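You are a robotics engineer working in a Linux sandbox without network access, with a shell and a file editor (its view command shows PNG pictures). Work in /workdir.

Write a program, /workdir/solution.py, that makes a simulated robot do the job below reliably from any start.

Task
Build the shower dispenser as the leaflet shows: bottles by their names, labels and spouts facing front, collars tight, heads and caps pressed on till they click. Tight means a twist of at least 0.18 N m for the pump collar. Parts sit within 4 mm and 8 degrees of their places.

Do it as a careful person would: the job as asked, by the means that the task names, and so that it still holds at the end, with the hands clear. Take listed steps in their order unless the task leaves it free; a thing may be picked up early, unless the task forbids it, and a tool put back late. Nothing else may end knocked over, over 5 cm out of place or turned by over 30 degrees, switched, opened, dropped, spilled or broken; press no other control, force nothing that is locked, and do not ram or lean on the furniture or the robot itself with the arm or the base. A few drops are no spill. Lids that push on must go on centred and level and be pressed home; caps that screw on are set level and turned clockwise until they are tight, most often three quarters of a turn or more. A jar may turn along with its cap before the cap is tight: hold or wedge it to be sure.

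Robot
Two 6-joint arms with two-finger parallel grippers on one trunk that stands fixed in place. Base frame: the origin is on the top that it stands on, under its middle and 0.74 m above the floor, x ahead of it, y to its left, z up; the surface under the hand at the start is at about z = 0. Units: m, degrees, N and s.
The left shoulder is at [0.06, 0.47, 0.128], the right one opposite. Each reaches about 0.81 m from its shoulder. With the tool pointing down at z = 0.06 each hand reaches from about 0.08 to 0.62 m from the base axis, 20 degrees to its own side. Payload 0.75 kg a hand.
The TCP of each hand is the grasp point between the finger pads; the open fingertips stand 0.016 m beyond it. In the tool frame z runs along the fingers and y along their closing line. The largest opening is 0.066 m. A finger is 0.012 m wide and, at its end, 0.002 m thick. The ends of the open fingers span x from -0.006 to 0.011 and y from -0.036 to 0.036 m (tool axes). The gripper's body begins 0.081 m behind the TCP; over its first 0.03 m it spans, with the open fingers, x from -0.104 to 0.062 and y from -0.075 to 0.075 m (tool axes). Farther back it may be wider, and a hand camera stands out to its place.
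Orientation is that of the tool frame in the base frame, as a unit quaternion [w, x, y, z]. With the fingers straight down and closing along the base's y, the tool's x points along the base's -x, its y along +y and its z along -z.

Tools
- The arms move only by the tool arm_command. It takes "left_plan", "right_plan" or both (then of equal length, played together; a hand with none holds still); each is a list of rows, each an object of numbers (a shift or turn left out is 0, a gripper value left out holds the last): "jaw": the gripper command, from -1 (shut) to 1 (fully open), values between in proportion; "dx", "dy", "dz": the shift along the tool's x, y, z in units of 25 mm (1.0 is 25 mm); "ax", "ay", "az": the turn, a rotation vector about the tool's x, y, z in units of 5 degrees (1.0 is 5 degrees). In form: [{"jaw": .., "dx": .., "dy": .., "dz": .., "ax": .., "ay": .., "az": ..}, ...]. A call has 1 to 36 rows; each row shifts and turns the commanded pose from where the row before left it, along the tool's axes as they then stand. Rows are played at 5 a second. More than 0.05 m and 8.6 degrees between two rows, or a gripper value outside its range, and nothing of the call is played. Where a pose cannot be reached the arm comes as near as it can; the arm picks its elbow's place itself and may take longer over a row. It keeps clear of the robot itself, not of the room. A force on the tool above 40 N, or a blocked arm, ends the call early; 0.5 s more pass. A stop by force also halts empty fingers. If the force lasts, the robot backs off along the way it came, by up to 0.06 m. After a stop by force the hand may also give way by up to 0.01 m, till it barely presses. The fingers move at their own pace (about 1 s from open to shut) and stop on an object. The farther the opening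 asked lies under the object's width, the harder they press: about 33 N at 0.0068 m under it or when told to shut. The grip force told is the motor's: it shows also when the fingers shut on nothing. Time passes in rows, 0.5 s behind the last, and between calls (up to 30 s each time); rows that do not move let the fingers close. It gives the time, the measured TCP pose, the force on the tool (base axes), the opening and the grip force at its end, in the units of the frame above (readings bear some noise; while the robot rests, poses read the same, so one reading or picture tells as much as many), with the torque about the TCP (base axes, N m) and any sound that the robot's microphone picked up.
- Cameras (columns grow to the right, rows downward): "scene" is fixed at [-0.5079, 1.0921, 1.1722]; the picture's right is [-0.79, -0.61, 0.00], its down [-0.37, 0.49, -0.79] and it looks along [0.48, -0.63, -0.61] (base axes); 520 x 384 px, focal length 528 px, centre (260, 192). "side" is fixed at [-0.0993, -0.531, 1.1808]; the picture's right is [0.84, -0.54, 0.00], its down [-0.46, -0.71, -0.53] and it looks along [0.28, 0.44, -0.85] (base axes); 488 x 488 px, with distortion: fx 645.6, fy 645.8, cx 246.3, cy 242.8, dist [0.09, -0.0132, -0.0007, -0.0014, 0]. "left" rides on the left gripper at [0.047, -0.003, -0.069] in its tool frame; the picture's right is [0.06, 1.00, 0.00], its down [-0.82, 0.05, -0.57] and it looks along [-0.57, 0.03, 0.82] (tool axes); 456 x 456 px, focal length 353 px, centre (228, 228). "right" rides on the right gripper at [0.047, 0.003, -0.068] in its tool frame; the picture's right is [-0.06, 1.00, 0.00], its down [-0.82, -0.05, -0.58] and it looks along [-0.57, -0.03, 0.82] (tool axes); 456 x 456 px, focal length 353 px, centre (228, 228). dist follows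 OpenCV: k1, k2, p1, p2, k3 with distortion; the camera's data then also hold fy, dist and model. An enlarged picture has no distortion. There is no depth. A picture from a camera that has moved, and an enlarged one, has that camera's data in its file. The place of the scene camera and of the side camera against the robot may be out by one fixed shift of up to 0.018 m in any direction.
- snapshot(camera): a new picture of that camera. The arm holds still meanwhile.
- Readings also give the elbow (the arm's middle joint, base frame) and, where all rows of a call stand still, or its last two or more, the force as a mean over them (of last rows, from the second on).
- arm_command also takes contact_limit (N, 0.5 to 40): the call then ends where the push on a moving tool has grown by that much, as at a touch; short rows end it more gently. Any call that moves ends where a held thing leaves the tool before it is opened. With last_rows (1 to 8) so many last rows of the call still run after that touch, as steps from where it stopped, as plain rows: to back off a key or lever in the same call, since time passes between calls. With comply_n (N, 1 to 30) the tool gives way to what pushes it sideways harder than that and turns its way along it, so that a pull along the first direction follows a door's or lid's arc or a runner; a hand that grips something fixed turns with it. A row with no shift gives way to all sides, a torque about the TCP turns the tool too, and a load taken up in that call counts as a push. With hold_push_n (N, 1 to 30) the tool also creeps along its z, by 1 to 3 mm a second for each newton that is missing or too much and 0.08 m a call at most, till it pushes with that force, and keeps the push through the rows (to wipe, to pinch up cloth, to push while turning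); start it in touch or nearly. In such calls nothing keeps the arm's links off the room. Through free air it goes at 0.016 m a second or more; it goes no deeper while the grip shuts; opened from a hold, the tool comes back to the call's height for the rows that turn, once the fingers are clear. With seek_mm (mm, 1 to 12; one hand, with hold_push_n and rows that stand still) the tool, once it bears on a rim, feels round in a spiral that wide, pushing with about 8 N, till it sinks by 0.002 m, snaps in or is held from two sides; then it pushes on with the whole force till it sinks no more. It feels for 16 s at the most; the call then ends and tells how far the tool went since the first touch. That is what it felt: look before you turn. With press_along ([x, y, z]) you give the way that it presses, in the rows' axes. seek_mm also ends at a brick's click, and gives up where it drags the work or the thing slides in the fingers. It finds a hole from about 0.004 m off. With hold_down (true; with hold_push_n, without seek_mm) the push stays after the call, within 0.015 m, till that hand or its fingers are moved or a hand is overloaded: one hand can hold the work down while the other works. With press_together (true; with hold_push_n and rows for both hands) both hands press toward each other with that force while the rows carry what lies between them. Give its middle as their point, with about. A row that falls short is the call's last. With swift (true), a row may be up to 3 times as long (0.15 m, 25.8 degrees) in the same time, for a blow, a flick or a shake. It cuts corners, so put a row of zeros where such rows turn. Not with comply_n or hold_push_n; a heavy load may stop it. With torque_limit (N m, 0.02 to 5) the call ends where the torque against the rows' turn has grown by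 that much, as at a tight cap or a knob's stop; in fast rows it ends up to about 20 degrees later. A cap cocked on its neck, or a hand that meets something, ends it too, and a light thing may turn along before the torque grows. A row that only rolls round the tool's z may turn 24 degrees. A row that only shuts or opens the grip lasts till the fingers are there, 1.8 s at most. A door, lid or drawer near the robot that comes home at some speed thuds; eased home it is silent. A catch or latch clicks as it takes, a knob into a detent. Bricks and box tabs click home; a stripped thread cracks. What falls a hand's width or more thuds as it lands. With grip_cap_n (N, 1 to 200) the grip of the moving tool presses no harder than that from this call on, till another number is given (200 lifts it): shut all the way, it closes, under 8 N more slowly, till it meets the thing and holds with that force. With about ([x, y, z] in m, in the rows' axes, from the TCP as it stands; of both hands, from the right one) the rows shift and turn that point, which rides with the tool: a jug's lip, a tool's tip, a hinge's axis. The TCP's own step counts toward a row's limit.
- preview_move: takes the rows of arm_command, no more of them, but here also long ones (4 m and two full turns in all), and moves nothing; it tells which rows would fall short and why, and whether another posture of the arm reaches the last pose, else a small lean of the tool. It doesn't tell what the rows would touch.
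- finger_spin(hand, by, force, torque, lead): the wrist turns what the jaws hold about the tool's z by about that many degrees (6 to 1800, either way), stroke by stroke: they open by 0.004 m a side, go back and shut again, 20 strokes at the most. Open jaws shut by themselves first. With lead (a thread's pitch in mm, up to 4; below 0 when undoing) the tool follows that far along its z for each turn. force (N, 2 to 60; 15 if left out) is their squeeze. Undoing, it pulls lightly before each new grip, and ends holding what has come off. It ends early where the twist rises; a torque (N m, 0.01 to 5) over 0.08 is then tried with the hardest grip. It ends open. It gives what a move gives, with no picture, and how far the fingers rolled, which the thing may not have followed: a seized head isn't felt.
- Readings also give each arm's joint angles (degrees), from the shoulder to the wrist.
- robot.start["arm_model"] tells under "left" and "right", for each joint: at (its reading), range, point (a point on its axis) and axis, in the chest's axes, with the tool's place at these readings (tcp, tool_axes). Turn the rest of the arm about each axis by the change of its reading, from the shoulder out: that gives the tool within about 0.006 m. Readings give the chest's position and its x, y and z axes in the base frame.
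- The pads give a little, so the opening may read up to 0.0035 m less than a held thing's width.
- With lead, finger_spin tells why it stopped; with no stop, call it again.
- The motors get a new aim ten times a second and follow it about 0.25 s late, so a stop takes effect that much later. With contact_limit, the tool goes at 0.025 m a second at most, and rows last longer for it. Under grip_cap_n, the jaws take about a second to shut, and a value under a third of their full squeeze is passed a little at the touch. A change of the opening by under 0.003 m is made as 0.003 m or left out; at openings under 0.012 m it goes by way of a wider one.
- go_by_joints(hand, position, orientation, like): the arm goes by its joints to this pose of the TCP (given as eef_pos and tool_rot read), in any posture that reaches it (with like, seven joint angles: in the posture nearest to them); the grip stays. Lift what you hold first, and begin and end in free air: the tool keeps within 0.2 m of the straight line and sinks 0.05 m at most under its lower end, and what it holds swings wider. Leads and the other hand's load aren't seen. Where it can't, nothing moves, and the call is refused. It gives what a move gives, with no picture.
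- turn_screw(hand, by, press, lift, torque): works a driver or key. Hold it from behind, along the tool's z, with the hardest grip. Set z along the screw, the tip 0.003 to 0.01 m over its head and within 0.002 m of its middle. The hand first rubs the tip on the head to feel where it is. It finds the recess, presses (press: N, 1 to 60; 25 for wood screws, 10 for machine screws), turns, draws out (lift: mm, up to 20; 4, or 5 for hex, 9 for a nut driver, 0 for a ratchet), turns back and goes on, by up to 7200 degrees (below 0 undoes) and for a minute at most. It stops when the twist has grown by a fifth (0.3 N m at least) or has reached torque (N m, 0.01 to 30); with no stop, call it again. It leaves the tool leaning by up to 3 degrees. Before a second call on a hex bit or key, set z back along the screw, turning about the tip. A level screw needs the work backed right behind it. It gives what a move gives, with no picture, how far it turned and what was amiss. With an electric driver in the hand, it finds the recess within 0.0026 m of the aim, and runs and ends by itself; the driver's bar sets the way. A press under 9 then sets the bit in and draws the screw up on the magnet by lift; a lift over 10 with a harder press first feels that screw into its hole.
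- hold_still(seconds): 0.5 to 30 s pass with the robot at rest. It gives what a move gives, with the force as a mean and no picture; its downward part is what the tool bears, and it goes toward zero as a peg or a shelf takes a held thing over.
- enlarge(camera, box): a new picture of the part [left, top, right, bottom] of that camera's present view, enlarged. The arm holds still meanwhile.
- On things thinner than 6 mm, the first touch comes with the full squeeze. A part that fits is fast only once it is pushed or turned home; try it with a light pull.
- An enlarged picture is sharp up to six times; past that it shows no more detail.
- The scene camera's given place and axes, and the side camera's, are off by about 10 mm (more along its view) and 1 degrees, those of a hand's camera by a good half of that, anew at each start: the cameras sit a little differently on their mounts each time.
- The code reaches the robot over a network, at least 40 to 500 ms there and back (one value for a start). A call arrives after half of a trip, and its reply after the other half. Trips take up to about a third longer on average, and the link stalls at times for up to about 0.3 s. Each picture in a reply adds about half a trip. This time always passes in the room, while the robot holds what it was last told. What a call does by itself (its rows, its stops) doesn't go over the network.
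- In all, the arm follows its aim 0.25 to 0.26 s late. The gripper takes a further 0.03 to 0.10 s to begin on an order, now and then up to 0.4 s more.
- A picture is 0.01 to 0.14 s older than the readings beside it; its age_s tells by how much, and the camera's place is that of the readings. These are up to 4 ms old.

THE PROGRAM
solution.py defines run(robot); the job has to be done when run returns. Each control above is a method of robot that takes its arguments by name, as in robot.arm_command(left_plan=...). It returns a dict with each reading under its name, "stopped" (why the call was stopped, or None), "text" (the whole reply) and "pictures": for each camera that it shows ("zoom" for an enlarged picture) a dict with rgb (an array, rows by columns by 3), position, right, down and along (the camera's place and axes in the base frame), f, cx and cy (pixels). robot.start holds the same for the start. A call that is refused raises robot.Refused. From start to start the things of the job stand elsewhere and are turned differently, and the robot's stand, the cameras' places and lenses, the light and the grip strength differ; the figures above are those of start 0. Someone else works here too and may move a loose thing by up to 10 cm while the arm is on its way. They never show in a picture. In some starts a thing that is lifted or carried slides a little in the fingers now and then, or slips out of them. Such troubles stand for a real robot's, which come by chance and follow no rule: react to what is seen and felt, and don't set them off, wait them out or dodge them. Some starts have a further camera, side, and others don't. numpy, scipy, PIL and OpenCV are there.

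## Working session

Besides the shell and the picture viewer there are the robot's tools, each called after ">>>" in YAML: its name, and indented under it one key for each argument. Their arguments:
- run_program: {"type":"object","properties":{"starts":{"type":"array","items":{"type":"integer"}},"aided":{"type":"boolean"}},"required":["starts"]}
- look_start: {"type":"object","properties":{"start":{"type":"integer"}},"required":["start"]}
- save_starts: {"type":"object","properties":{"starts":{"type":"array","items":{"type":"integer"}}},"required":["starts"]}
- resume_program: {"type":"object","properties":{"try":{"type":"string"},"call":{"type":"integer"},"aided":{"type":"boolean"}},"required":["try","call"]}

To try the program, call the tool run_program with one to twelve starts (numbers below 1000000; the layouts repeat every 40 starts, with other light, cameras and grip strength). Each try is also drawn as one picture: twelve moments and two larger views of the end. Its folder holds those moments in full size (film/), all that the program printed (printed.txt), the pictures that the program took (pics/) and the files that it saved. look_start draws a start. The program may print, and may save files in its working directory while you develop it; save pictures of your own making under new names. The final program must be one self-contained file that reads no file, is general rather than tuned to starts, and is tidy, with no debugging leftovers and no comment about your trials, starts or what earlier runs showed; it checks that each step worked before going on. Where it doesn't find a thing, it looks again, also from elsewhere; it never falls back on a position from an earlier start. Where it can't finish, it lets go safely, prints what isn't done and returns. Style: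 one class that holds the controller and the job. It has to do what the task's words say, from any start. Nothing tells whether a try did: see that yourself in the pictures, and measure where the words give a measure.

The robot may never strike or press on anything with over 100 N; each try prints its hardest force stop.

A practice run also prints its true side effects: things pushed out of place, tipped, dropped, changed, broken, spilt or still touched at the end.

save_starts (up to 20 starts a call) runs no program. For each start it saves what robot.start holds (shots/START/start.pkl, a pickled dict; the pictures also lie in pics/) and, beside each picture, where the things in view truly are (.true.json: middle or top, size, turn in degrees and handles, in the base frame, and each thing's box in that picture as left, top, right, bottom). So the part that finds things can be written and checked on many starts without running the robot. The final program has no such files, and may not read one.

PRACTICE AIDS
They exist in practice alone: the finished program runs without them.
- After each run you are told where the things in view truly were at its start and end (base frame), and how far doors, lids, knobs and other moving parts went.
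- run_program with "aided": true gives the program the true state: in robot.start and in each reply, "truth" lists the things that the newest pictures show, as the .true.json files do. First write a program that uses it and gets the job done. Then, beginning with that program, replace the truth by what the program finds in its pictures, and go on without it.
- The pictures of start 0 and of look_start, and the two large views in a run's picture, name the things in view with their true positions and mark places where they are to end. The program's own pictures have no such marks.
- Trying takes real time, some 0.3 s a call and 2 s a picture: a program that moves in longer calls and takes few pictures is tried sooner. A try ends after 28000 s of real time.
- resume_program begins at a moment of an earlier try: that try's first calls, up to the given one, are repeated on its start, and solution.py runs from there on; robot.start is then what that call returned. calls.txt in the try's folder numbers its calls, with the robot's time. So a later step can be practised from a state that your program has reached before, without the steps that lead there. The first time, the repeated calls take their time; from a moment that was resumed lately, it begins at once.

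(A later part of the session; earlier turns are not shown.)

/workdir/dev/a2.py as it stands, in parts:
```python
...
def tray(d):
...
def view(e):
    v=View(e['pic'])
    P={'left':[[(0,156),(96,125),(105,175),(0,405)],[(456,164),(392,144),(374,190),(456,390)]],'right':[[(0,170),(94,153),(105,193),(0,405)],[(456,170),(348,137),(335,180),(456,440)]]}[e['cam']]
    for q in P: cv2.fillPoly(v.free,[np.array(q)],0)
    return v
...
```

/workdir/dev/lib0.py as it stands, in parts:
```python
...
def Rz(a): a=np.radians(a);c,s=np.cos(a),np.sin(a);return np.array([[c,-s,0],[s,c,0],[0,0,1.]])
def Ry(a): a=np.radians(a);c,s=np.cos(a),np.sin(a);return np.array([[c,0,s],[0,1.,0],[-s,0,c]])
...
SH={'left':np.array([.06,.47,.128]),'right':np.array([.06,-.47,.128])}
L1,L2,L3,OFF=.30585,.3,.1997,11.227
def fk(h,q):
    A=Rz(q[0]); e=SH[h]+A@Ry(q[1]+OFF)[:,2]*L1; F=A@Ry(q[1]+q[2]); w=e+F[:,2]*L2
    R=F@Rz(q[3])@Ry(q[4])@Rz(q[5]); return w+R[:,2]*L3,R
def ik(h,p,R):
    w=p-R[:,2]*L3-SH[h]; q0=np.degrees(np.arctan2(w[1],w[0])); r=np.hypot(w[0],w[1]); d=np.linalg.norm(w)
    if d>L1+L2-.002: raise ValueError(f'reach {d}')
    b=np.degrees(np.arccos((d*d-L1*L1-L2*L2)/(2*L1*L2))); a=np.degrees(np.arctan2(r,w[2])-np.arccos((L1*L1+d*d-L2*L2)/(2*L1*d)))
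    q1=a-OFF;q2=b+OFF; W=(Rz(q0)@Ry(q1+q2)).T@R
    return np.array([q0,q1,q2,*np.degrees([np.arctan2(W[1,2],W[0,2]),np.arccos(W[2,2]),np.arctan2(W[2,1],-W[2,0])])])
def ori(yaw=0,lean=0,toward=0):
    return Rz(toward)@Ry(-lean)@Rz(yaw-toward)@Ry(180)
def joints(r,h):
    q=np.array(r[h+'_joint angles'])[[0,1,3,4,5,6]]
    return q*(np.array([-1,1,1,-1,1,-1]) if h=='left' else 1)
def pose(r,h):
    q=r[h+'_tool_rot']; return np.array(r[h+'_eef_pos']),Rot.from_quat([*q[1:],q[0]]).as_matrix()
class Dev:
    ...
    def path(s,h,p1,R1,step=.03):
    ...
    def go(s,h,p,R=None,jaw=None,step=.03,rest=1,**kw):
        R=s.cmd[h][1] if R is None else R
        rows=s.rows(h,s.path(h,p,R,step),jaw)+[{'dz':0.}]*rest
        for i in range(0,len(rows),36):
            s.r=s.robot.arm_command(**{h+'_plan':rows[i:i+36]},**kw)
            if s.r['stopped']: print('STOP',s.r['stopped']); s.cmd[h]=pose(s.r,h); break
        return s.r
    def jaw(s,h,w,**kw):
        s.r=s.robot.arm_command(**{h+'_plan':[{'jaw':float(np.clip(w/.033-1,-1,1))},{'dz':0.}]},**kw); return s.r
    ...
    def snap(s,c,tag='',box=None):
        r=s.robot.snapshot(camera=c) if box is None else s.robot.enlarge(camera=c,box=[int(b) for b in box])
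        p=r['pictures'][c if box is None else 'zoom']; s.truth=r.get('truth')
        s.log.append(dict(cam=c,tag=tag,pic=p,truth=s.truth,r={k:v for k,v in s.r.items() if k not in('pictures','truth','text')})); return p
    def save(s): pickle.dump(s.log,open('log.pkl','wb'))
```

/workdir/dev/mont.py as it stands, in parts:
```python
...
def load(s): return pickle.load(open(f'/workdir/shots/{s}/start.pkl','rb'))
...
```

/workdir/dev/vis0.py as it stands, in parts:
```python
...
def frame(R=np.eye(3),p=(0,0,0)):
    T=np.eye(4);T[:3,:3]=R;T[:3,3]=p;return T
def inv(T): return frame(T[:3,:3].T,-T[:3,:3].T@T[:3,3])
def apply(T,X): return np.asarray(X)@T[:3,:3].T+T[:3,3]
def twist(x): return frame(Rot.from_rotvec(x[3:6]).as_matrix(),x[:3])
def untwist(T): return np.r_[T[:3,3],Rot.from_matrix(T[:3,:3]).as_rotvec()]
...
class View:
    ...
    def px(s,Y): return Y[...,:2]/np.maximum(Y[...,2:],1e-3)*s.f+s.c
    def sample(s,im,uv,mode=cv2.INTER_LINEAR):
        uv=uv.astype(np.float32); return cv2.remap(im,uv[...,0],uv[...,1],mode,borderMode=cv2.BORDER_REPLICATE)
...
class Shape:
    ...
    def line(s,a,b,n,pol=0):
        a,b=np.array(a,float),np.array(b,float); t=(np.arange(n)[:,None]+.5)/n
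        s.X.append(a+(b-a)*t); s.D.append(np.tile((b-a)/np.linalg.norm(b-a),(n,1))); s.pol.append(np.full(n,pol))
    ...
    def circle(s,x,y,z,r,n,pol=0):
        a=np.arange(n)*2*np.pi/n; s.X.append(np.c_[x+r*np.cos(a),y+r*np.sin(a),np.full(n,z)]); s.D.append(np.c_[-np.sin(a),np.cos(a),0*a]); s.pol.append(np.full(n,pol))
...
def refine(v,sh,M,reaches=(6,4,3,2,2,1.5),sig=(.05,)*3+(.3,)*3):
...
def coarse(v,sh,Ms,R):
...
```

View /workdir/view/a.png

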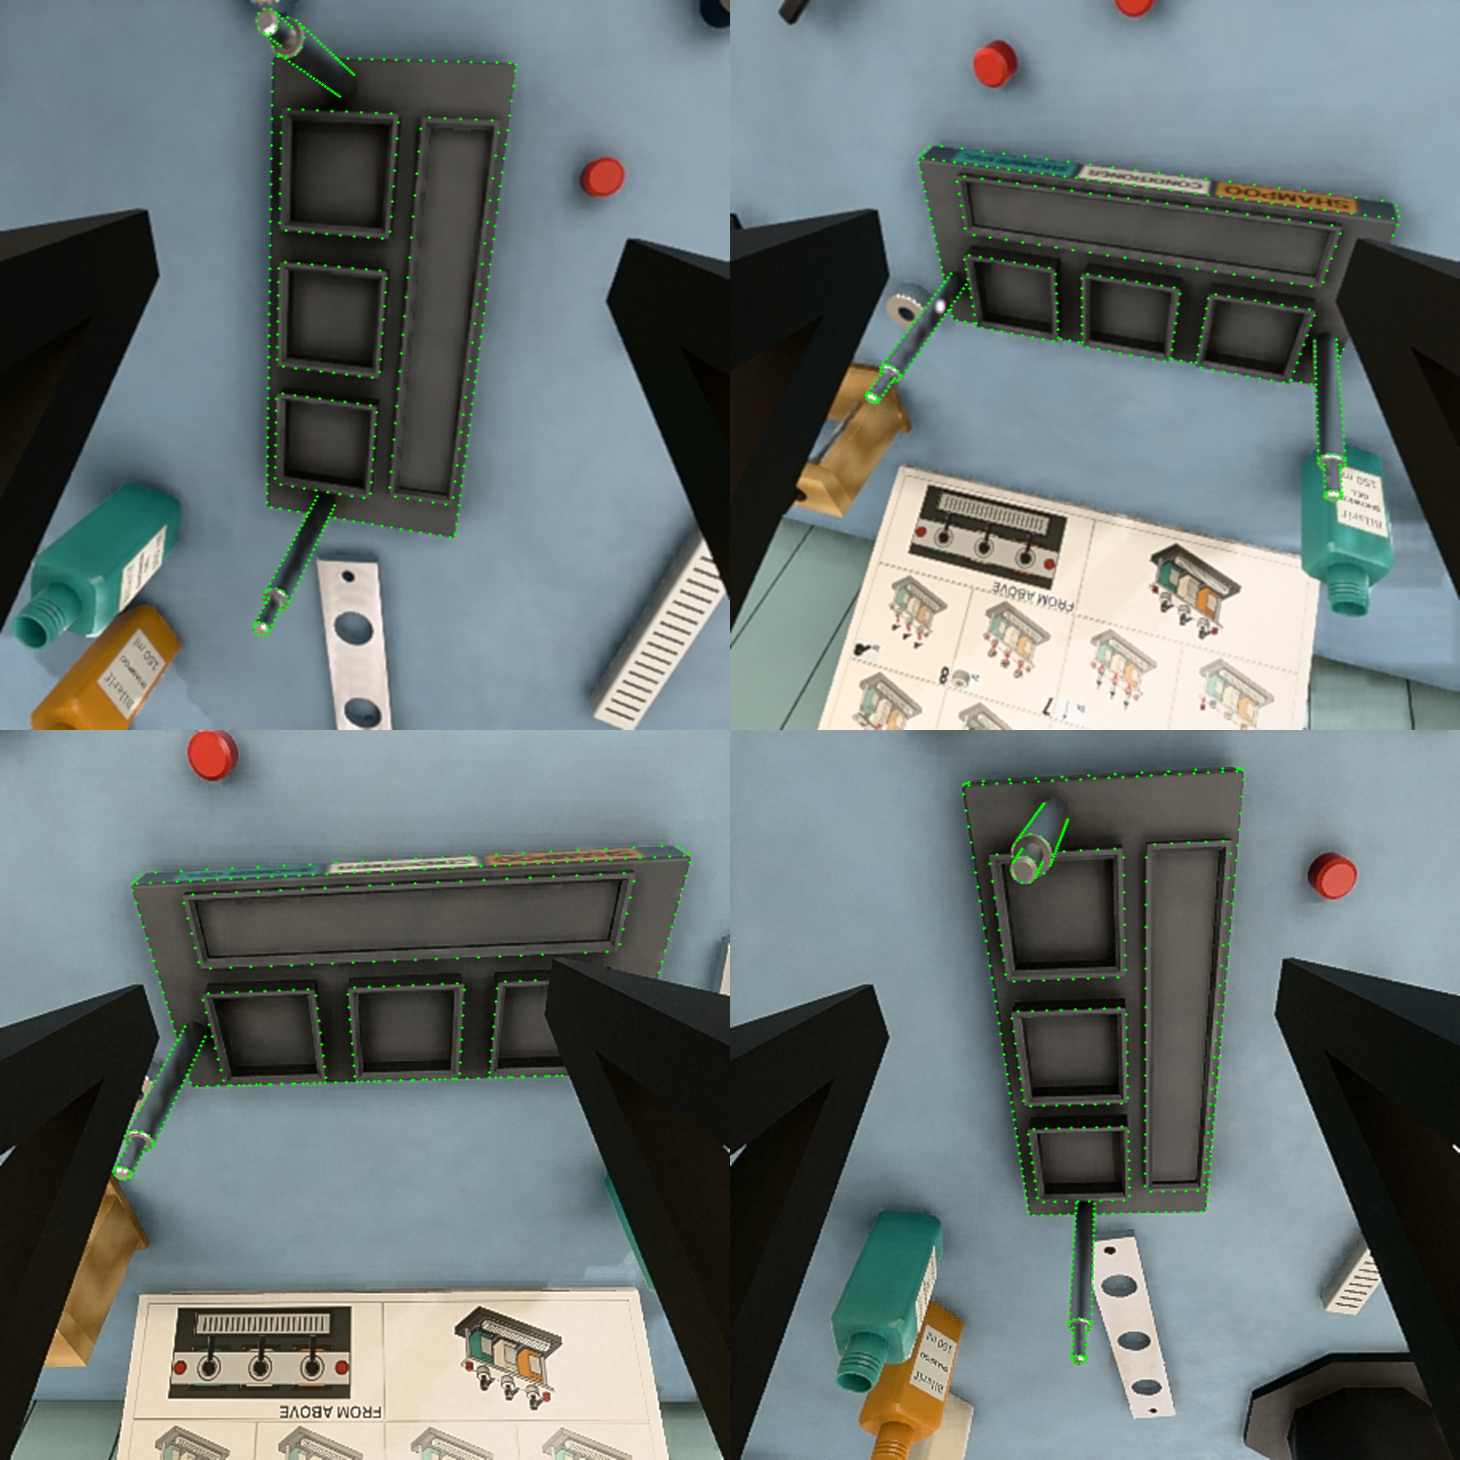

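```bash
cd /workdir; cat > dev/a3.py <<'E'
from a2 import *
from lib0 import fk,ik,pose,joints,SH,Rz,Ry,L1,L2,L3,OFF
d=np.array([.038,-.078,.016,.072,.028,.030,-.038,-.074,.1,.023,.113,.106,.125,.0059,.0034])
sh=tray(d)
L=[e for e in pickle.load(open('runs/006_start8/log.pkl','rb')) if e['tag']=='tray']; V=[view(e) for e in L]
_,Ms=pickle.load(open('dev/tray8.pkl','rb'))
for i,v in enumerate(V):
    M,q,n=refine(v,sh,Ms[i])
    if q<.65:
        W=V[i-1].T@Ms[i-1]
        c=coarse(v,sh,[inv(v.T)@W@twist([0,0,z,0,0,np.radians(a)]) for a in(-1,0,1) for z in(-.008,-.004,0,.004,.008)],30)
        M,q,n=max((refine(v,sh,m) for _,m in c[:5]),key=lambda a:a[1]); print(i,q)
    Ms[i]=M
pickle.dump((d,Ms),open('dev/tray8b.pkl','wb'))
def grav(h,q):
    A=Rz(q[0]); e=A@Ry(q[1]+OFF)[:,2]*L1; F=A@Ry(q[1]+q[2]); w=e+F[:,2]*L2; G=F@Rz(q[3]); R=G@Ry(q[4])@Rz(q[5])
    ms=[(.8,e*.7),(.7,(e+w)/2),(.8,w+R[:,2]*.07-R[:,0]*.01)]
    t=lambda o,ax,m:sum(np.cross(p-o,[0,0,-9.81*k])@ax for k,p in m)
    return np.array([0,t(0,A[:,1],ms),t(e,A[:,1],ms[1:]),t(w,F[:,2],ms[2:]),t(w,G[:,1],ms[2:]),t(w,R[:,2],ms[2:])])
for h in('left','right'):
    I=[i for i,e in enumerate(L) if e['cam']==h]
    Q=[];Cs=[]
    for i in I:
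        p,R=pose(L[i]['r'],h); Cs.append(inv(frame(R,p))@V[i].T)
    C=frame(Rot.from_matrix([c[:3,:3] for c in Cs]).mean().as_matrix(),np.median([c[:3,3] for c in Cs],0)); print(h,untwist(C),np.std([untwist(c) for c in Cs],0))
    for i in I: T=V[i].T@inv(C); Q.append(ik(h,T[:3,3],T[:3,:3]))
    for name,sg in (('off+cam',[3]*6+[.005]*3+[.01]*3+[.1]*2+[1e-6]*4+[1e-6]*6),('+sag',[3]*6+[.005]*3+[.01]*3+[.1]*2+[1e-6]*4+[3]*6),('+base',[3]*6+[.005]*3+[.01]*3+[.1]*6+[3]*6),('freecam',[3]*6+[.05]*3+[.1]*3+[.1]*2+[1e-6]*4+[3]*6),('freecam+base',[3]*6+[.05]*3+[.1]*3+[.1]*6+[3]*6)):
        def err(x):
            o=[]
            for i,q in zip(I,Q):
                p,R=fk(h,q+x[:6]+x[18:24]*grav(h,q)); W=frame(R,p)@C@twist(x[6:12])@Ms[i]
                o.append(untwist(inv(twist(x[12:18]+[.3,.04,0,0,0,0]))@W)*([1e3]*3+[57.3]*3))
            return np.array(o)
        s=least_squares(lambda x:np.r_[(err(x)/[.5,.5,.5,.15,.15,.15]).ravel(),x/sg],np.zeros(24),x_scale=sg)
        print(name,np.sqrt((err(s.x)**2).mean(0)).round(2),'\n   dq',s.x[:6].round(2),'cam',(s.x[6:12]*([1e3]*3+[57.3]*3)).round(1),'tray',(s.x[12:18]*([1e3]*3+[57.3]*3)).round(1),'sag',s.x[18:].round(2))
        if name=='freecam': print(np.c_[err(s.x),Q].round(1))
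E
time python3 dev/a3.py
```

```text
4 0.7432090640068054
5 0.7737704515457153
6 0.6717944145202637
7 0.8549494743347168
8 0.813565731048584
22 0.6783866286277771
left [ 0.047  -0.0029 -0.0686 -0.4899 -0.4621  1.461 ] [0.0002 0.0003 0.0002 0.0008 0.001  0.0011]
off+cam [0.3  0.34 0.37 0.2  0.11 0.11] 
   dq [-0.07  0.52  0.43  2.25 -3.11  0.88] cam [-2.1  2.2 15.  -0.  -0.1 -0. ] tray [13.8 13.5  0.  -0.   0.  -0. ] sag [-0.  0. -0.  0. -0.  0.]
+sag [0.32 0.33 0.34 0.19 0.12 0.1 ] 
   dq [-0.1   0.11  0.04  2.26 -3.34  0.84] cam [-2.1  2.7 13.9 -0.  -0.1 -0. ] tray [12.9 14.7  0.  -0.   0.  -0. ] sag [ 0.    0.04  0.26  0.02 -0.48  2.58]
+base [0.26 0.26 0.4  0.18 0.11 0.08] 
   dq [-0.19 -0.17 -0.56  2.12 -2.58  0.55] cam [-2.5  4.  11.  -0.1 -0.2 -0. ] tray [11.4 13.3 10.3 -0.5  0.   0.2] sag [-0.    0.02  0.21 -0.94 -1.14  1.39]
freecam [0.33 0.32 0.34 0.19 0.12 0.1 ] 
   dq [-0.1   0.04 -0.57  2.26 -3.1   0.19] cam [-1.7  2.  15.2 -0.  -0.5  0.5] tray [13.1 14.5  0.  -0.   0.  -0. ] sag [-0.    0.04  0.36  0.23 -0.21  2.17]
[[  -0.3   -0.5   -0.4    0.     0.1    0.   -69.2   14.7   69.2    2.5   77.6 -159.2]
 [  -0.1   -0.1    0.2    0.1    0.     0.   -76.6   12.3   74.8    3.8   79.5 -122.3]
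 [  -0.1   -0.    -0.     0.2    0.1    0.   -73.3   17.5   68.8    0.4   93.5  -73.7]
 [   0.2   -0.7    0.3   -0.3    0.2   -0.2  -81.    -4.2   94.     4.9   77.1  -81.4]
 [   0.2    0.1    0.2   -0.2   -0.1   -0.1  -69.7    9.5   80.2    0.3   89.9  -40.1]
 [   0.4    0.    -0.6    0.     0.1   -0.1  -63.6    7.9   83.9    0.2   88.9   -3.7]
 [   0.8    0.1   -0.3    0.2   -0.1    0.1  -64.8  -31.7  119.2    0.7   72.4   -5. ]
 [  -0.3   -0.1   -0.4   -0.     0.1   -0.1  -57.3    8.4   81.7   -0.    89.6   32.6]
 [   0.1    0.3    0.2   -0.    -0.1    0.   -55.1    6.1   76.7   -0.    98.6   34.8]
 [  -0.2    0.5    0.5    0.2   -0.1   -0.   -48.7    5.1   84.7   -2.4   81.3   81.4]
 [  -0.4    0.1    0.1   -0.4    0.3    0.2  -49.1   10.1   75.8   -3.6   79.5  120.9]
 [  -0.1    0.4    0.3    0.1   -0.1    0.1  -54.6   -7.9   96.2   -5.4   57.7  166.4]]
freecam+base [0.29 0.25 0.4  0.18 0.1  0.08] 
   dq [-0.19  0.19 -0.85  2.12 -2.6   0.12] cam [-2.3  2.2 15.   0.  -0.4  0.3] tray [10.4 15.4 -0.7  0.3  0.4  0.2] sag [ 0.    0.07  0.35  0.8  -0.09  1.5 ]
right [ 0.0469  0.0027 -0.0683 -0.4686 -0.4978  1.575 ] [0.0004 0.0003 0.0002 0.0009 0.0011 0.0006]
off+cam [0.22 0.23 0.37 0.09 0.1  0.04] 
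   dq [ 0.4   0.46  0.02 -1.73  1.25 -0.54] cam [ 2.1  1.9  2.2 -0.5  0.2  0.1] tray [-3.1  9.3  0.  -0.  -0.  -0. ] sag [ 0. -0.  0.  0.  0.  0.]
+sag [0.22 0.21 0.31 0.07 0.08 0.03] 
   dq [ 0.41  0.05 -0.39 -1.74  1.54 -0.54] cam [ 2.1  0.6  4.3 -0.6  0.2  0.1] tray [-3.4  8.3  0.  -0.  -0.  -0. ] sag [0.   0.02 0.09 1.1  0.56 0.43]
+base [0.2  0.2  0.28 0.07 0.08 0.03] 
   dq [ 0.05 -0.56 -1.05 -1.8   1.9  -0.66] cam [ 2.   1.7  1.6 -0.6  0.2  0.1] tray [ 0.4  7.4 10.8  0.6 -0.3 -0.3] sag [-0.    0.02  0.18  0.01  0.07 -0.37]
freecam [0.22 0.21 0.3  0.07 0.08 0.03] 
   dq [ 0.41 -0.02 -0.48 -1.74  1.59 -0.12] cam [ 1.8  0.4  4.6 -0.6  0.4 -0.2] tray [-3.5  8.2  0.  -0.  -0.  -0. ] sag [-0.    0.03  0.11  1.19  0.65  0.34]
[[  -0.     0.3   -0.4    0.1    0.2    0.    71.3   34.5   34.8   -2.1   90.7  160.8]
 [  -0.2    0.2    0.1    0.1   -0.1    0.    78.    32.    44.3   -3.3   90.4  122.6]
 [   0.3    0.1    0.    -0.1   -0.1   -0.    75.8   42.2   27.1   -0.4  110.4   75.8]
 [  -0.2    0.1   -0.1    0.    -0.     0.    82.1   11.1   75.4   -4.6   80.5   82.3]
 [   0.3   -0.2   -0.4    0.1   -0.1    0.    73.    27.    54.2   -0.4   98.7   43. ]
 [   0.2   -0.1   -0.2    0.     0.     0.    68.2   23.9   61.8   -0.3   95.8    8.4]
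 [   0.4    0.2   -0.1   -0.1   -0.    -0.1   70.1  -17.   108.4   -1.7   69.3   10.5]
 [  -0.2    0.1   -0.1   -0.1   -0.     0.    62.5   23.6   59.5   -0.1   96.4  -27.5]
 [  -0.1    0.     0.     0.    -0.     0.    61.1   22.1   54.7   -0.1  104.8  -29. ]
 [  -0.1   -0.5    0.7   -0.1    0.     0.    55.2   19.4   65.7    1.7   86.5  -74.8]
 [  -0.1   -0.2    0.4   -0.     0.1   -0.1   54.8   25.3   53.1    2.7   86.8 -114.8]
 [  -0.1   -0.     0.1   -0.    -0.1   -0.    58.9    6.1   80.6    4.8   59.7 -161.8]]
freecam+base [0.2  0.2  0.28 0.07 0.08 0.03] 
   dq [ 0.05 -0.56 -1.01 -1.8   1.88 -0.15] cam [ 1.6  1.6  1.8 -0.6  0.5 -0.3] tray [ 0.4  7.4 10.5  0.6 -0.3 -0.3] sag [ 0.    0.02  0.18  0.05  0.09 -0.36]
real	0m6.697s
user	0m6.714s
sys	0m0.164s
```

```bash
cd /workdir; cat > solution.py <<'E'
import sys; sys.path.insert(0,'/workdir/dev')
from lib0 import *
def run(robot):
    d=Dev(robot); rng=np.random.default_rng(0); D=[]
    d.go('right',[.25,-.35,.25],ori(0))
    for h,sg in (('left',1),('right',-1)):
        for p0,R0 in (([.25,sg*.02,.19],ori(0)),([.25,sg*.22,.19],ori(0))):
            d.go(h,p0,R0); q0=ik(h,np.array(p0),R0); q=q0.copy(); dr=rng.choice([-1,1],6)
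            for i in range(45):
                dr=np.where(rng.random(6)<.2,-dr,dr); dr=np.where(abs(q-q0)>2,-np.sign(q-q0),dr)
                q=q+dr*rng.choice([.1,.25,.5,1.2],6); p,R=fk(h,q)
                d.r=robot.arm_command(**{h+'_plan':d.rows(h,[(p,R)])+[{'dz':0.}]*2})
                D.append((h,q,ik(h,*pose(d.r,h)),joints(d.r,h),d.r[h+'_mean force'],d.r[h+'_ft_torque']))
        d.go(h,[.25,sg*.35,.25],ori(0))
    pickle.dump(D,open('D.pkl','wb'))
E
cat > dev/a4.py <<'E'
import sys,cv2
from lib0 import *
def jac(h,q):
    p,R=fk(h,q); J=[]
    for e in np.eye(6):
        p1,R1=fk(h,q+e*1e-3); J.append(np.r_[p1-p,Rot.from_matrix(R1@R.T).as_rotvec()]/np.radians(1e-3))
    return np.array(J).T
if __name__=='__main__':
  rows=[]
  for run in sys.argv[1:]:
    D=pickle.load(open(run+'/D.pkl','rb'))
    for g in range(4):
        E=D[45*g:45*g+45]; h=E[0][0]; c=np.array([e[1] for e in E]); q=np.array([(e[2]+e[3])/2 for e in E]); tau=np.array([jac(h,e[2]).T@np.r_[e[4],e[5]] for e in E])
        print(run,h,'ik-read',np.mean([e[2]-e[3] for e in E],0).round(2),np.std([e[2]-e[3] for e in E],0).round(2))
        P=np.array([np.polyfit((q-c)[:,j],tau[:,j],1) for j in range(6)]); print('  Nm/deg',P[:,0].round(2),'zero',(-P[:,1]/P[:,0]).round(2))
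        dq=np.diff(q,axis=0); lag=(c-q)[1:]
        for s in(1,-1): print('  lag',s,np.array([lag[s*dq[:,j]>.15,j].mean() for j in range(6)]).round(2),np.array([lag[s*dq[:,j]>.15,j].std() for j in range(6)]).round(2))
        if g%2==0:
          ims=[]
          for j in range(6):
            im=np.full((260,300,3),255,np.uint8); cv2.line(im,(150,0),(150,260),(200,)*3); cv2.line(im,(0,130),(300,130),(200,)*3); cv2.line(im,(20,260),(280,0),(200,)*3)
            for a,b in zip(c[1:,j]-q[:-1,j],dq[:,j]): cv2.circle(im,(int(150+a*70),int(130-b*70)),2,(0,0,255),-1)
            ims.append(im)
          rows.append(np.hstack(ims))
  cv2.imwrite('view/a.png',np.vstack(rows))
E
```

```text
(no output)
```

>>> run_program:
  starts: [8,9]
  aided: true

```text
start 8: the program ran to its end; ended at 256 s after 187 calls; force stops 0; side effects: none; picture: runs/007_start8/film.png
truly, at the start (base frame, m): lock bar middle [0.27, 0.337, 0.004], turned 98.0 degrees; drip grid middle [0.089, 0.202, 0.007], turned -104.0 degrees; shampoo dispenser bottle middle [0.44, 0.315, 0.056], turned -54.0 degrees; soap pump middle [0.467, -0.193, 0.074], turned -87.0 degrees; conditioner dispenser bottle middle [0.454, 0.449, 0.056], turned -144.0 degrees; soap pump middle [0.469, -0.243, 0.074], turned -87.0 degrees; shower gel dispenser bottle middle [0.431, 0.211, 0.056], turned -100.0 degrees; soap pump middle [0.472, -0.293, 0.074], turned -87.0 degrees; pump collar middle [0.345, -0.114, 0.008], turned -97.0 degrees; pump head middle [0.144, -0.117, 0.009], turned 41.0 degrees; pump collar middle [0.37, -0.219, 0.008], turned -78.0 degrees; pump head middle [0.309, -0.233, 0.009], turned -92.0 degrees; pump collar middle [0.35, -0.317, 0.008], turned -89.0 degrees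; pump head middle [0.194, -0.345, 0.009], turned -142.0 degrees; lock cap middle [0.175, -0.029, 0.008], turned -76.0 degrees; lock cap middle [0.139, 0.04, 0.008], turned -85.0 degrees
truly, at the end (base frame, m): lock bar middle [0.27, 0.337, 0.004], turned 98.0 degrees; drip grid middle [0.089, 0.202, 0.007], turned -104.0 degrees; shampoo dispenser bottle middle [0.44, 0.315, 0.056], turned -54.0 degrees; soap pump middle [0.467, -0.193, 0.074], turned -87.0 degrees; conditioner dispenser bottle middle [0.454, 0.449, 0.056], turned -144.0 degrees; soap pump middle [0.469, -0.243, 0.074], turned -87.0 degrees; shower gel dispenser bottle middle [0.431, 0.211, 0.056], turned -100.0 degrees; soap pump middle [0.472, -0.293, 0.074], turned -87.0 degrees; pump collar middle [0.345, -0.114, 0.008], turned -97.0 degrees; pump head middle [0.144, -0.117, 0.009], turned 41.0 degrees; pump collar middle [0.37, -0.219, 0.008], turned -78.0 degrees; pump head middle [0.309, -0.233, 0.009], turned -92.0 degrees; pump collar middle [0.35, -0.317, 0.008], turned -89.0 degrees; pump head middle [0.194, -0.345, 0.009], turned -142.0 degrees; lock cap middle [0.175, -0.029, 0.008], turned -76.0 degrees; lock cap middle [0.139, 0.04, 0.008], turned -85.0 degrees

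start 9: the program ran to its end; ended at 230 s after 187 calls; force stops 0; side effects: none; picture: runs/007_start9/film.png
truly, at the start (base frame, m): lock bar middle [0.464, 0.321, 0.004], turned -95.0 degrees; drip grid middle [0.244, 0.269, 0.007], turned 49.0 degrees; shampoo dispenser bottle middle [0.365, 0.311, 0.056], turned 21.0 degrees; soap pump middle [0.42, -0.273, 0.074], turned -97.0 degrees; conditioner dispenser bottle middle [0.378, 0.474, 0.056], turned -52.0 degrees; soap pump middle [0.414, -0.323, 0.074], turned -97.0 degrees; shower gel dispenser bottle middle [0.455, 0.11, 0.056], turned -81.0 degrees; soap pump middle [0.408, -0.372, 0.074], turned -97.0 degrees; pump collar middle [0.168, -0.09, 0.008], turned -134.0 degrees; pump head middle [0.142, -0.164, 0.009], turned 120.0 degrees; pump collar middle [0.297, -0.17, 0.008], turned -53.0 degrees; pump head middle [0.214, -0.227, 0.009], turned -85.0 degrees; pump collar middle [0.297, -0.294, 0.008], turned -85.0 degrees; pump head middle [0.302, -0.228, 0.009], turned -96.0 degrees; lock cap middle [0.153, -0.003, 0.008], turned -28.0 degrees; lock cap middle [0.192, -0.041, 0.008], turned -97.0 degrees
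truly, at the end (base frame, m): lock bar middle [0.464, 0.321, 0.004], turned -95.0 degrees; drip grid middle [0.244, 0.269, 0.007], turned 49.0 degrees; shampoo dispenser bottle middle [0.365, 0.311, 0.056], turned 21.0 degrees; soap pump middle [0.42, -0.273, 0.074], turned -97.0 degrees; conditioner dispenser bottle middle [0.378, 0.474, 0.056], turned -52.0 degrees; soap pump middle [0.414, -0.323, 0.074], turned -97.0 degrees; shower gel dispenser bottle middle [0.455, 0.11, 0.056], turned -81.0 degrees; soap pump middle [0.408, -0.372, 0.074], turned -97.0 degrees; pump collar middle [0.168, -0.09, 0.008], turned -134.0 degrees; pump head middle [0.142, -0.164, 0.009], turned 120.0 degrees; pump collar middle [0.297, -0.17, 0.008], turned -53.0 degrees; pump head middle [0.214, -0.227, 0.009], turned -85.0 degrees; pump collar middle [0.297, -0.294, 0.008], turned -85.0 degrees; pump head middle [0.302, -0.228, 0.009], turned -96.0 degrees; lock cap middle [0.153, -0.003, 0.008], turned -28.0 degrees; lock cap middle [0.192, -0.041, 0.008], turned -97.0 degrees
```

```bash
cd /workdir; python3 dev/a4.py $(ls -d runs/* | tail -2)
```

```text
runs/007_start8 left ik-read [-0.01 -0.01  0.02  0.06 -0.03 -0.06] [0.03 0.05 0.07 0.05 0.07 0.06]
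  Nm/deg [0.71 0.17 1.43 0.16 1.24 0.05] zero [-0.12 -1.71 -0.16  0.35  0.12 -0.14]
  lag 1 [ 0.26  0.45  0.26 -0.15 -0.04  0.25] [0.08 0.22 0.29 0.15 0.29 0.12]
  lag -1 [-0.03 -1.51 -0.13 -0.34 -0.21 -0.03] [0.09 0.26 0.39 0.14 0.24 0.2 ]
runs/007_start8 left ik-read [-0.03 -0.01  0.01  0.05 -0.04 -0.08] [0.04 0.05 0.05 0.06 0.06 0.07]
  Nm/deg [0.69 0.37 3.68 0.27 2.09 0.03] zero [ 0.   -0.72  0.32 -0.01 -0.08  0.09]
  lag 1 [ 0.1   0.98 -0.07  0.18  0.33  0.06] [0.12 0.06 0.13 0.11 0.13 0.2 ]
  lag -1 [-0.1  -0.37 -0.65 -0.07  0.02 -0.16] [0.1  0.13 0.13 0.13 0.18 0.1 ]
runs/007_start8 right ik-read [ 0.01 -0.02  0.02 -0.04 -0.04  0.06] [0.03 0.05 0.09 0.05 0.09 0.05]
  Nm/deg [0.64 0.24 2.   0.21 1.75 0.05] zero [ 0.15 -0.35 -0.04 -0.29  0.23  0.1 ]
  lag 1 [-0.04  0.37  0.31  0.43  0.08  0.05] [0.08 0.16 0.3  0.11 0.21 0.16]
  lag -1 [-0.23 -1.59 -0.07  0.29 -0.22 -0.23] [0.07 0.13 0.27 0.1  0.3  0.13]
runs/007_start8 right ik-read [ 0.01 -0.02  0.01 -0.04 -0.03  0.06] [0.04 0.05 0.04 0.04 0.04 0.06]
  Nm/deg [0.3  0.38 4.   0.22 0.63 0.03] zero [ 0.01 -0.68  0.23 -0.08 -0.05 -0.09]
  lag 1 [0.13 0.93 0.1  0.06 0.39 0.2 ] [0.15 0.1  0.1  0.13 0.15 0.07]
  lag -1 [-0.14 -0.56 -0.61 -0.07 -0.07 -0.18] [0.17 0.14 0.07 0.13 0.19 0.24]
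runs/007_start9 left ik-read [ 0.   -0.    0.01  0.05 -0.03 -0.04] [0.04 0.05 0.08 0.05 0.08 0.05]
  Nm/deg [0.75 0.37 1.99 0.19 0.64 0.07] zero [-0.13 -0.72  0.02  0.4  -0.18 -0.24]
  lag 1 [ 0.3   0.79 -0.05 -0.17  0.12  0.29] [0.09 0.12 0.44 0.13 0.22 0.16]
  lag -1 [-0.02 -1.48 -0.25 -0.37 -0.19  0.02] [0.09 0.24 0.29 0.18 0.22 0.16]
runs/007_start9 left ik-read [-0.02 -0.    0.    0.05 -0.02 -0.07] [0.04 0.04 0.05 0.05 0.06 0.05]
  Nm/deg [0.76 0.31 3.96 0.42 2.1  0.03] zero [-0.12 -0.91  0.35  0.01 -0.05 -0.13]
  lag 1 [ 0.23  1.08 -0.03  0.09  0.34  0.3 ] [0.11 0.17 0.14 0.12 0.17 0.15]
  lag -1 [-0.03 -0.51 -0.65 -0.11 -0.05  0.08] [0.1  0.11 0.14 0.11 0.17 0.15]
runs/007_start9 right ik-read [ 0.   -0.    0.02 -0.05 -0.03  0.05] [0.03 0.06 0.09 0.06 0.08 0.05]
  Nm/deg [0.84 0.32 3.12 0.2  2.18 0.02] zero [ 0.19  0.06 -0.16 -0.55  0.22  0.07]
  lag 1 [-0.08  0.12  0.48  0.67  0.01 -0.02] [0.11 0.11 0.28 0.11 0.21 0.19]
  lag -1 [-0.31 -1.77 -0.06  0.56 -0.27 -0.18] [0.09 0.25 0.28 0.12 0.23 0.17]
runs/007_start9 right ik-read [ 0.01 -0.01  0.01 -0.03 -0.02  0.07] [0.05 0.04 0.06 0.06 0.06 0.06]
  Nm/deg [0.55 0.27 3.79 0.3  1.24 0.05] zero [ 0.22 -0.91  0.28 -0.37 -0.1   0.11]
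  lag 1 [-0.06  0.82  0.09  0.37  0.37 -0.18] [0.11 0.09 0.18 0.15 0.17 0.19]
  lag -1 [-0.35 -0.8  -0.74  0.29 -0.11 -0.33] [0.13 0.12 0.13 0.12 0.16 0.19]
```

View /workdir/view/a.png

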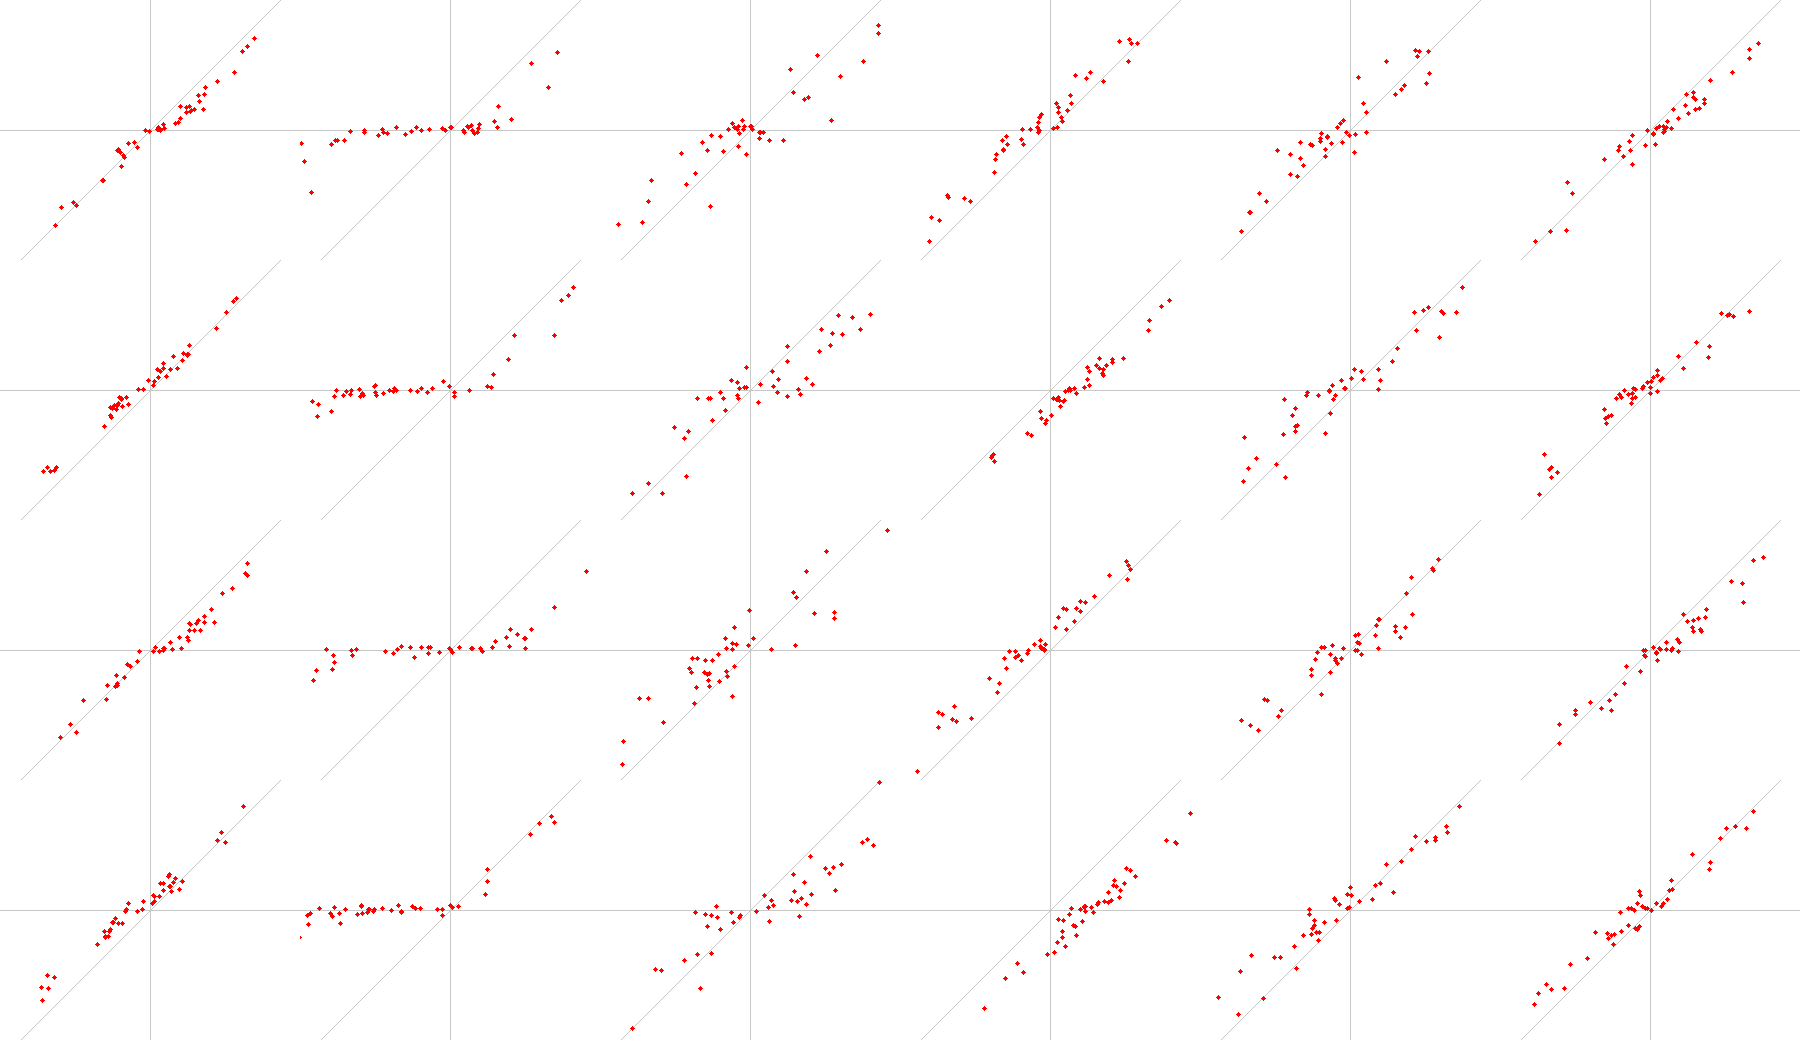

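```bash
cd /workdir; cat > dev/a5.py <<'E'
from a2 import *
L=pickle.load(open('runs/006_start8/log.pkl','rb'))
C={'left':twist([0.047,-0.0029,-0.0686,-0.4899,-0.4621,1.461])@twist([-.0017,.002,.0152,0,-.5/57.3,.5/57.3]),'right':twist([0.0469,0.0027,-0.0683,-0.4686,-0.4978,1.575])@twist([.0018,.0004,.0046,-.6/57.3,.4/57.3,-.2/57.3])}
def bp(h,uv,y):
    d=C[h][:3,:3]@np.r_[(np.array(uv)-228)/353.2,1]; o=C[h][:3,3]; return (o+d*(y-o[1])/d[1])*1e3
for uv in[(92,131),(99,173),(0,392),(60,197)]: print(bp('left',uv,-.033))
for uv in[(394,149),(379,188),(456,375),(425,216)]: print(bp('left',uv,.033))
for uv in[(90,159),(99,192),(0,405)]: print(bp('right',uv,-.033))
for uv in[(350,143),(341,178),(456,420)]: print(bp('right',uv,.033))
for uv in[(198,138),(198,180),(140,456)]: print(bp('left',uv,-.01))
for uv in[(290,143),(283,184),(360,456)]: print(bp('left',uv,.01))
F=[e for e in L if e['tag']=='fing']
ims=[(255*(cv2.resize(e['pic']['rgb'][...,::-1],None,fx=1.5,fy=1.5)/255)**.5).astype(np.uint8) for e in (F[0],F[2])]
cv2.imwrite('view/a.png',np.hstack(ims))
E
python3 dev/a5.py
```

```text
[  7.7382 -33.      19.0365]
[ -2.3635 -33.      18.6986]
[-10.871  -33.     -30.8218]
[  2.9911 -33.      -1.8493]
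[ 8.3507 33.     14.8804]
[-1.6721 33.     15.7737]
[-11.1801  33.     -26.0277]
[ 3.3492 33.     -3.8776]
[  7.0743 -33.      19.7786]
[ -2.345 -33.     19.146]
[ -7.3785 -33.     -36.7432]
[ 8.2986 33.     18.5145]
[-2.888  33.     21.3355]
[ -7.4641  33.     -40.8707]
[  4.7413 -10.      25.5238]
[ -6.4545 -10.      25.113 ]
[  2.9023 -10.     -43.8312]
[ 9.4245 10.     12.855 ]
[-0.5694 10.     13.6356]
[  0.6864  10.     -42.5185]
```

View /workdir/view/a.png

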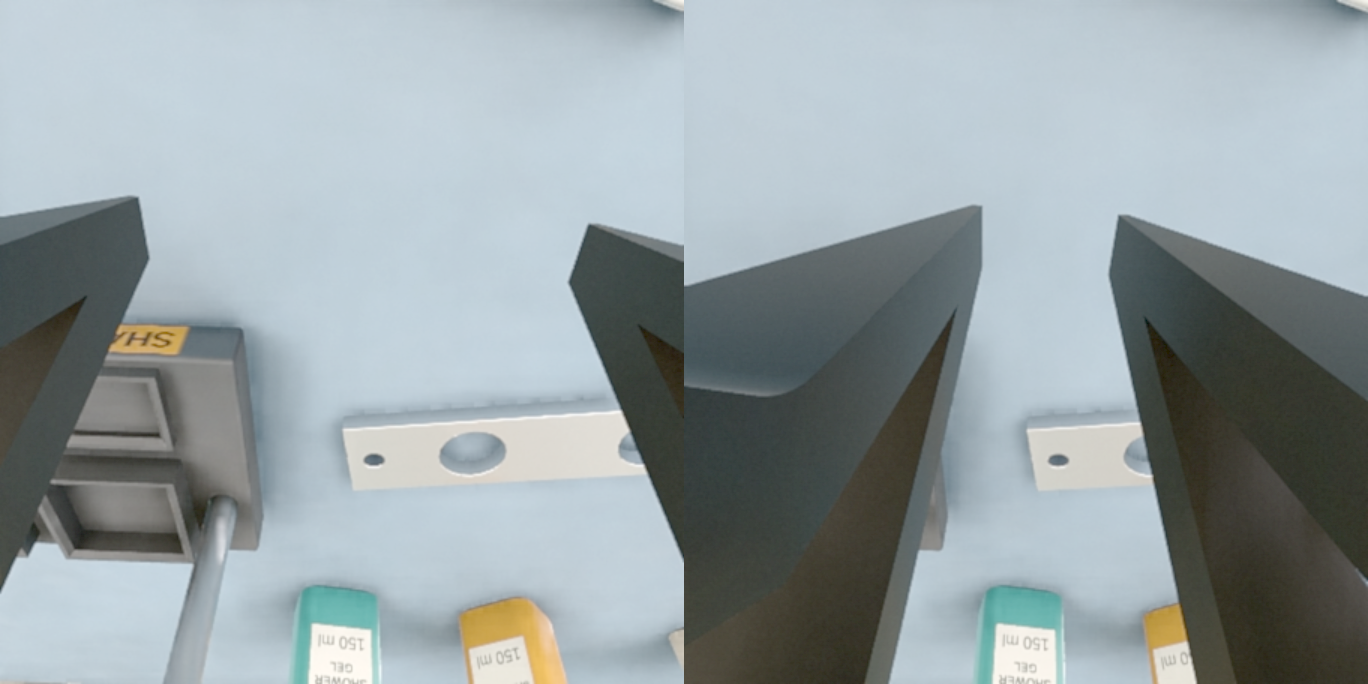

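```bash
cd /workdir; mkdir -p src
cat > dev/collect.py <<'E'
from lib0 import *
from vis0 import *
def run(robot):
    d=Dev(robot)
    def polar(h,az,r,z):
        sg=1 if h=='right' else -1; a=np.radians(az*sg); return SH[h]*[1,1,0]+[r*np.cos(a),r*np.sin(a),z],ori(az*sg)
    d.go('right',*polar('right',20,.22,.3),step=.045,rest=0)
    for h,sg in(('left',-1),('right',1)):
        V=[]
        for az in(-10,25,60,95):
            d.go(h,*polar(h,az,.22,.3),step=.045); V.append(View(d.snap(h,'survey')))
        xs,ys=np.arange(.05,.5,.004),np.arange(-.35,.35,.004); X=np.stack([*np.meshgrid(xs,ys,indexing='ij'),np.full((len(xs),len(ys)),.02)],-1)
        d.go(h,*polar(h,68,.3,.3),step=.045); v=View(d.snap(h,'survey'))
        g=v.rgb.astype(np.float32).mean(2); t=np.median(g[:150]); m=((g<.72*t)&(g>.2*t)).astype(np.float32)
        for q in([(0,140),(110,115),(115,195),(0,430)],[(456,140),(340,120),(330,190),(456,455)]): cv2.fillPoly(m,[np.array(q)],0)
        e=v.sample(m,v.px(apply(inv(v.T),X))); S=cv2.blur(e,(62,29))-.5*cv2.blur(e,(72,39)); T=X[np.unravel_index(S.argmax(),S.shape)]; print(h,T)
        for roll,lean,dist in[(150,20,.33),(80,10,.33),(0,0,.31),(0,25,.40),(-80,10,.33),(-160,35,.36)]:
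            az=np.degrees(np.arctan2(*(T-SH[h])[1::-1]))
            for l in range(lean,70,5):
                R=ori(az-sg*roll,l,az); p=T-R@np.array([-.45,0,.89])*dist-R@np.array([.047,0,-.069]); p[2]=max(p[2],.2)
                if np.linalg.norm(p-R[:,2]*.2-SH[h])<.58: break
            d.go(h,p,R,step=.045); d.snap(h,'tray')
        d.go(h,*polar(h,20,.22,.2),step=.045)
        for w in(.066,.04,.022): d.jaw(h,w); d.snap(h,'fing')
        d.jaw(h,.066)
    d.snap('scene','scene')
    d.save()
E
cat > solution.py <<'E'
import sys; sys.path.insert(0,'/workdir/dev')
from collect import run
E
```

```text
(no output)
```

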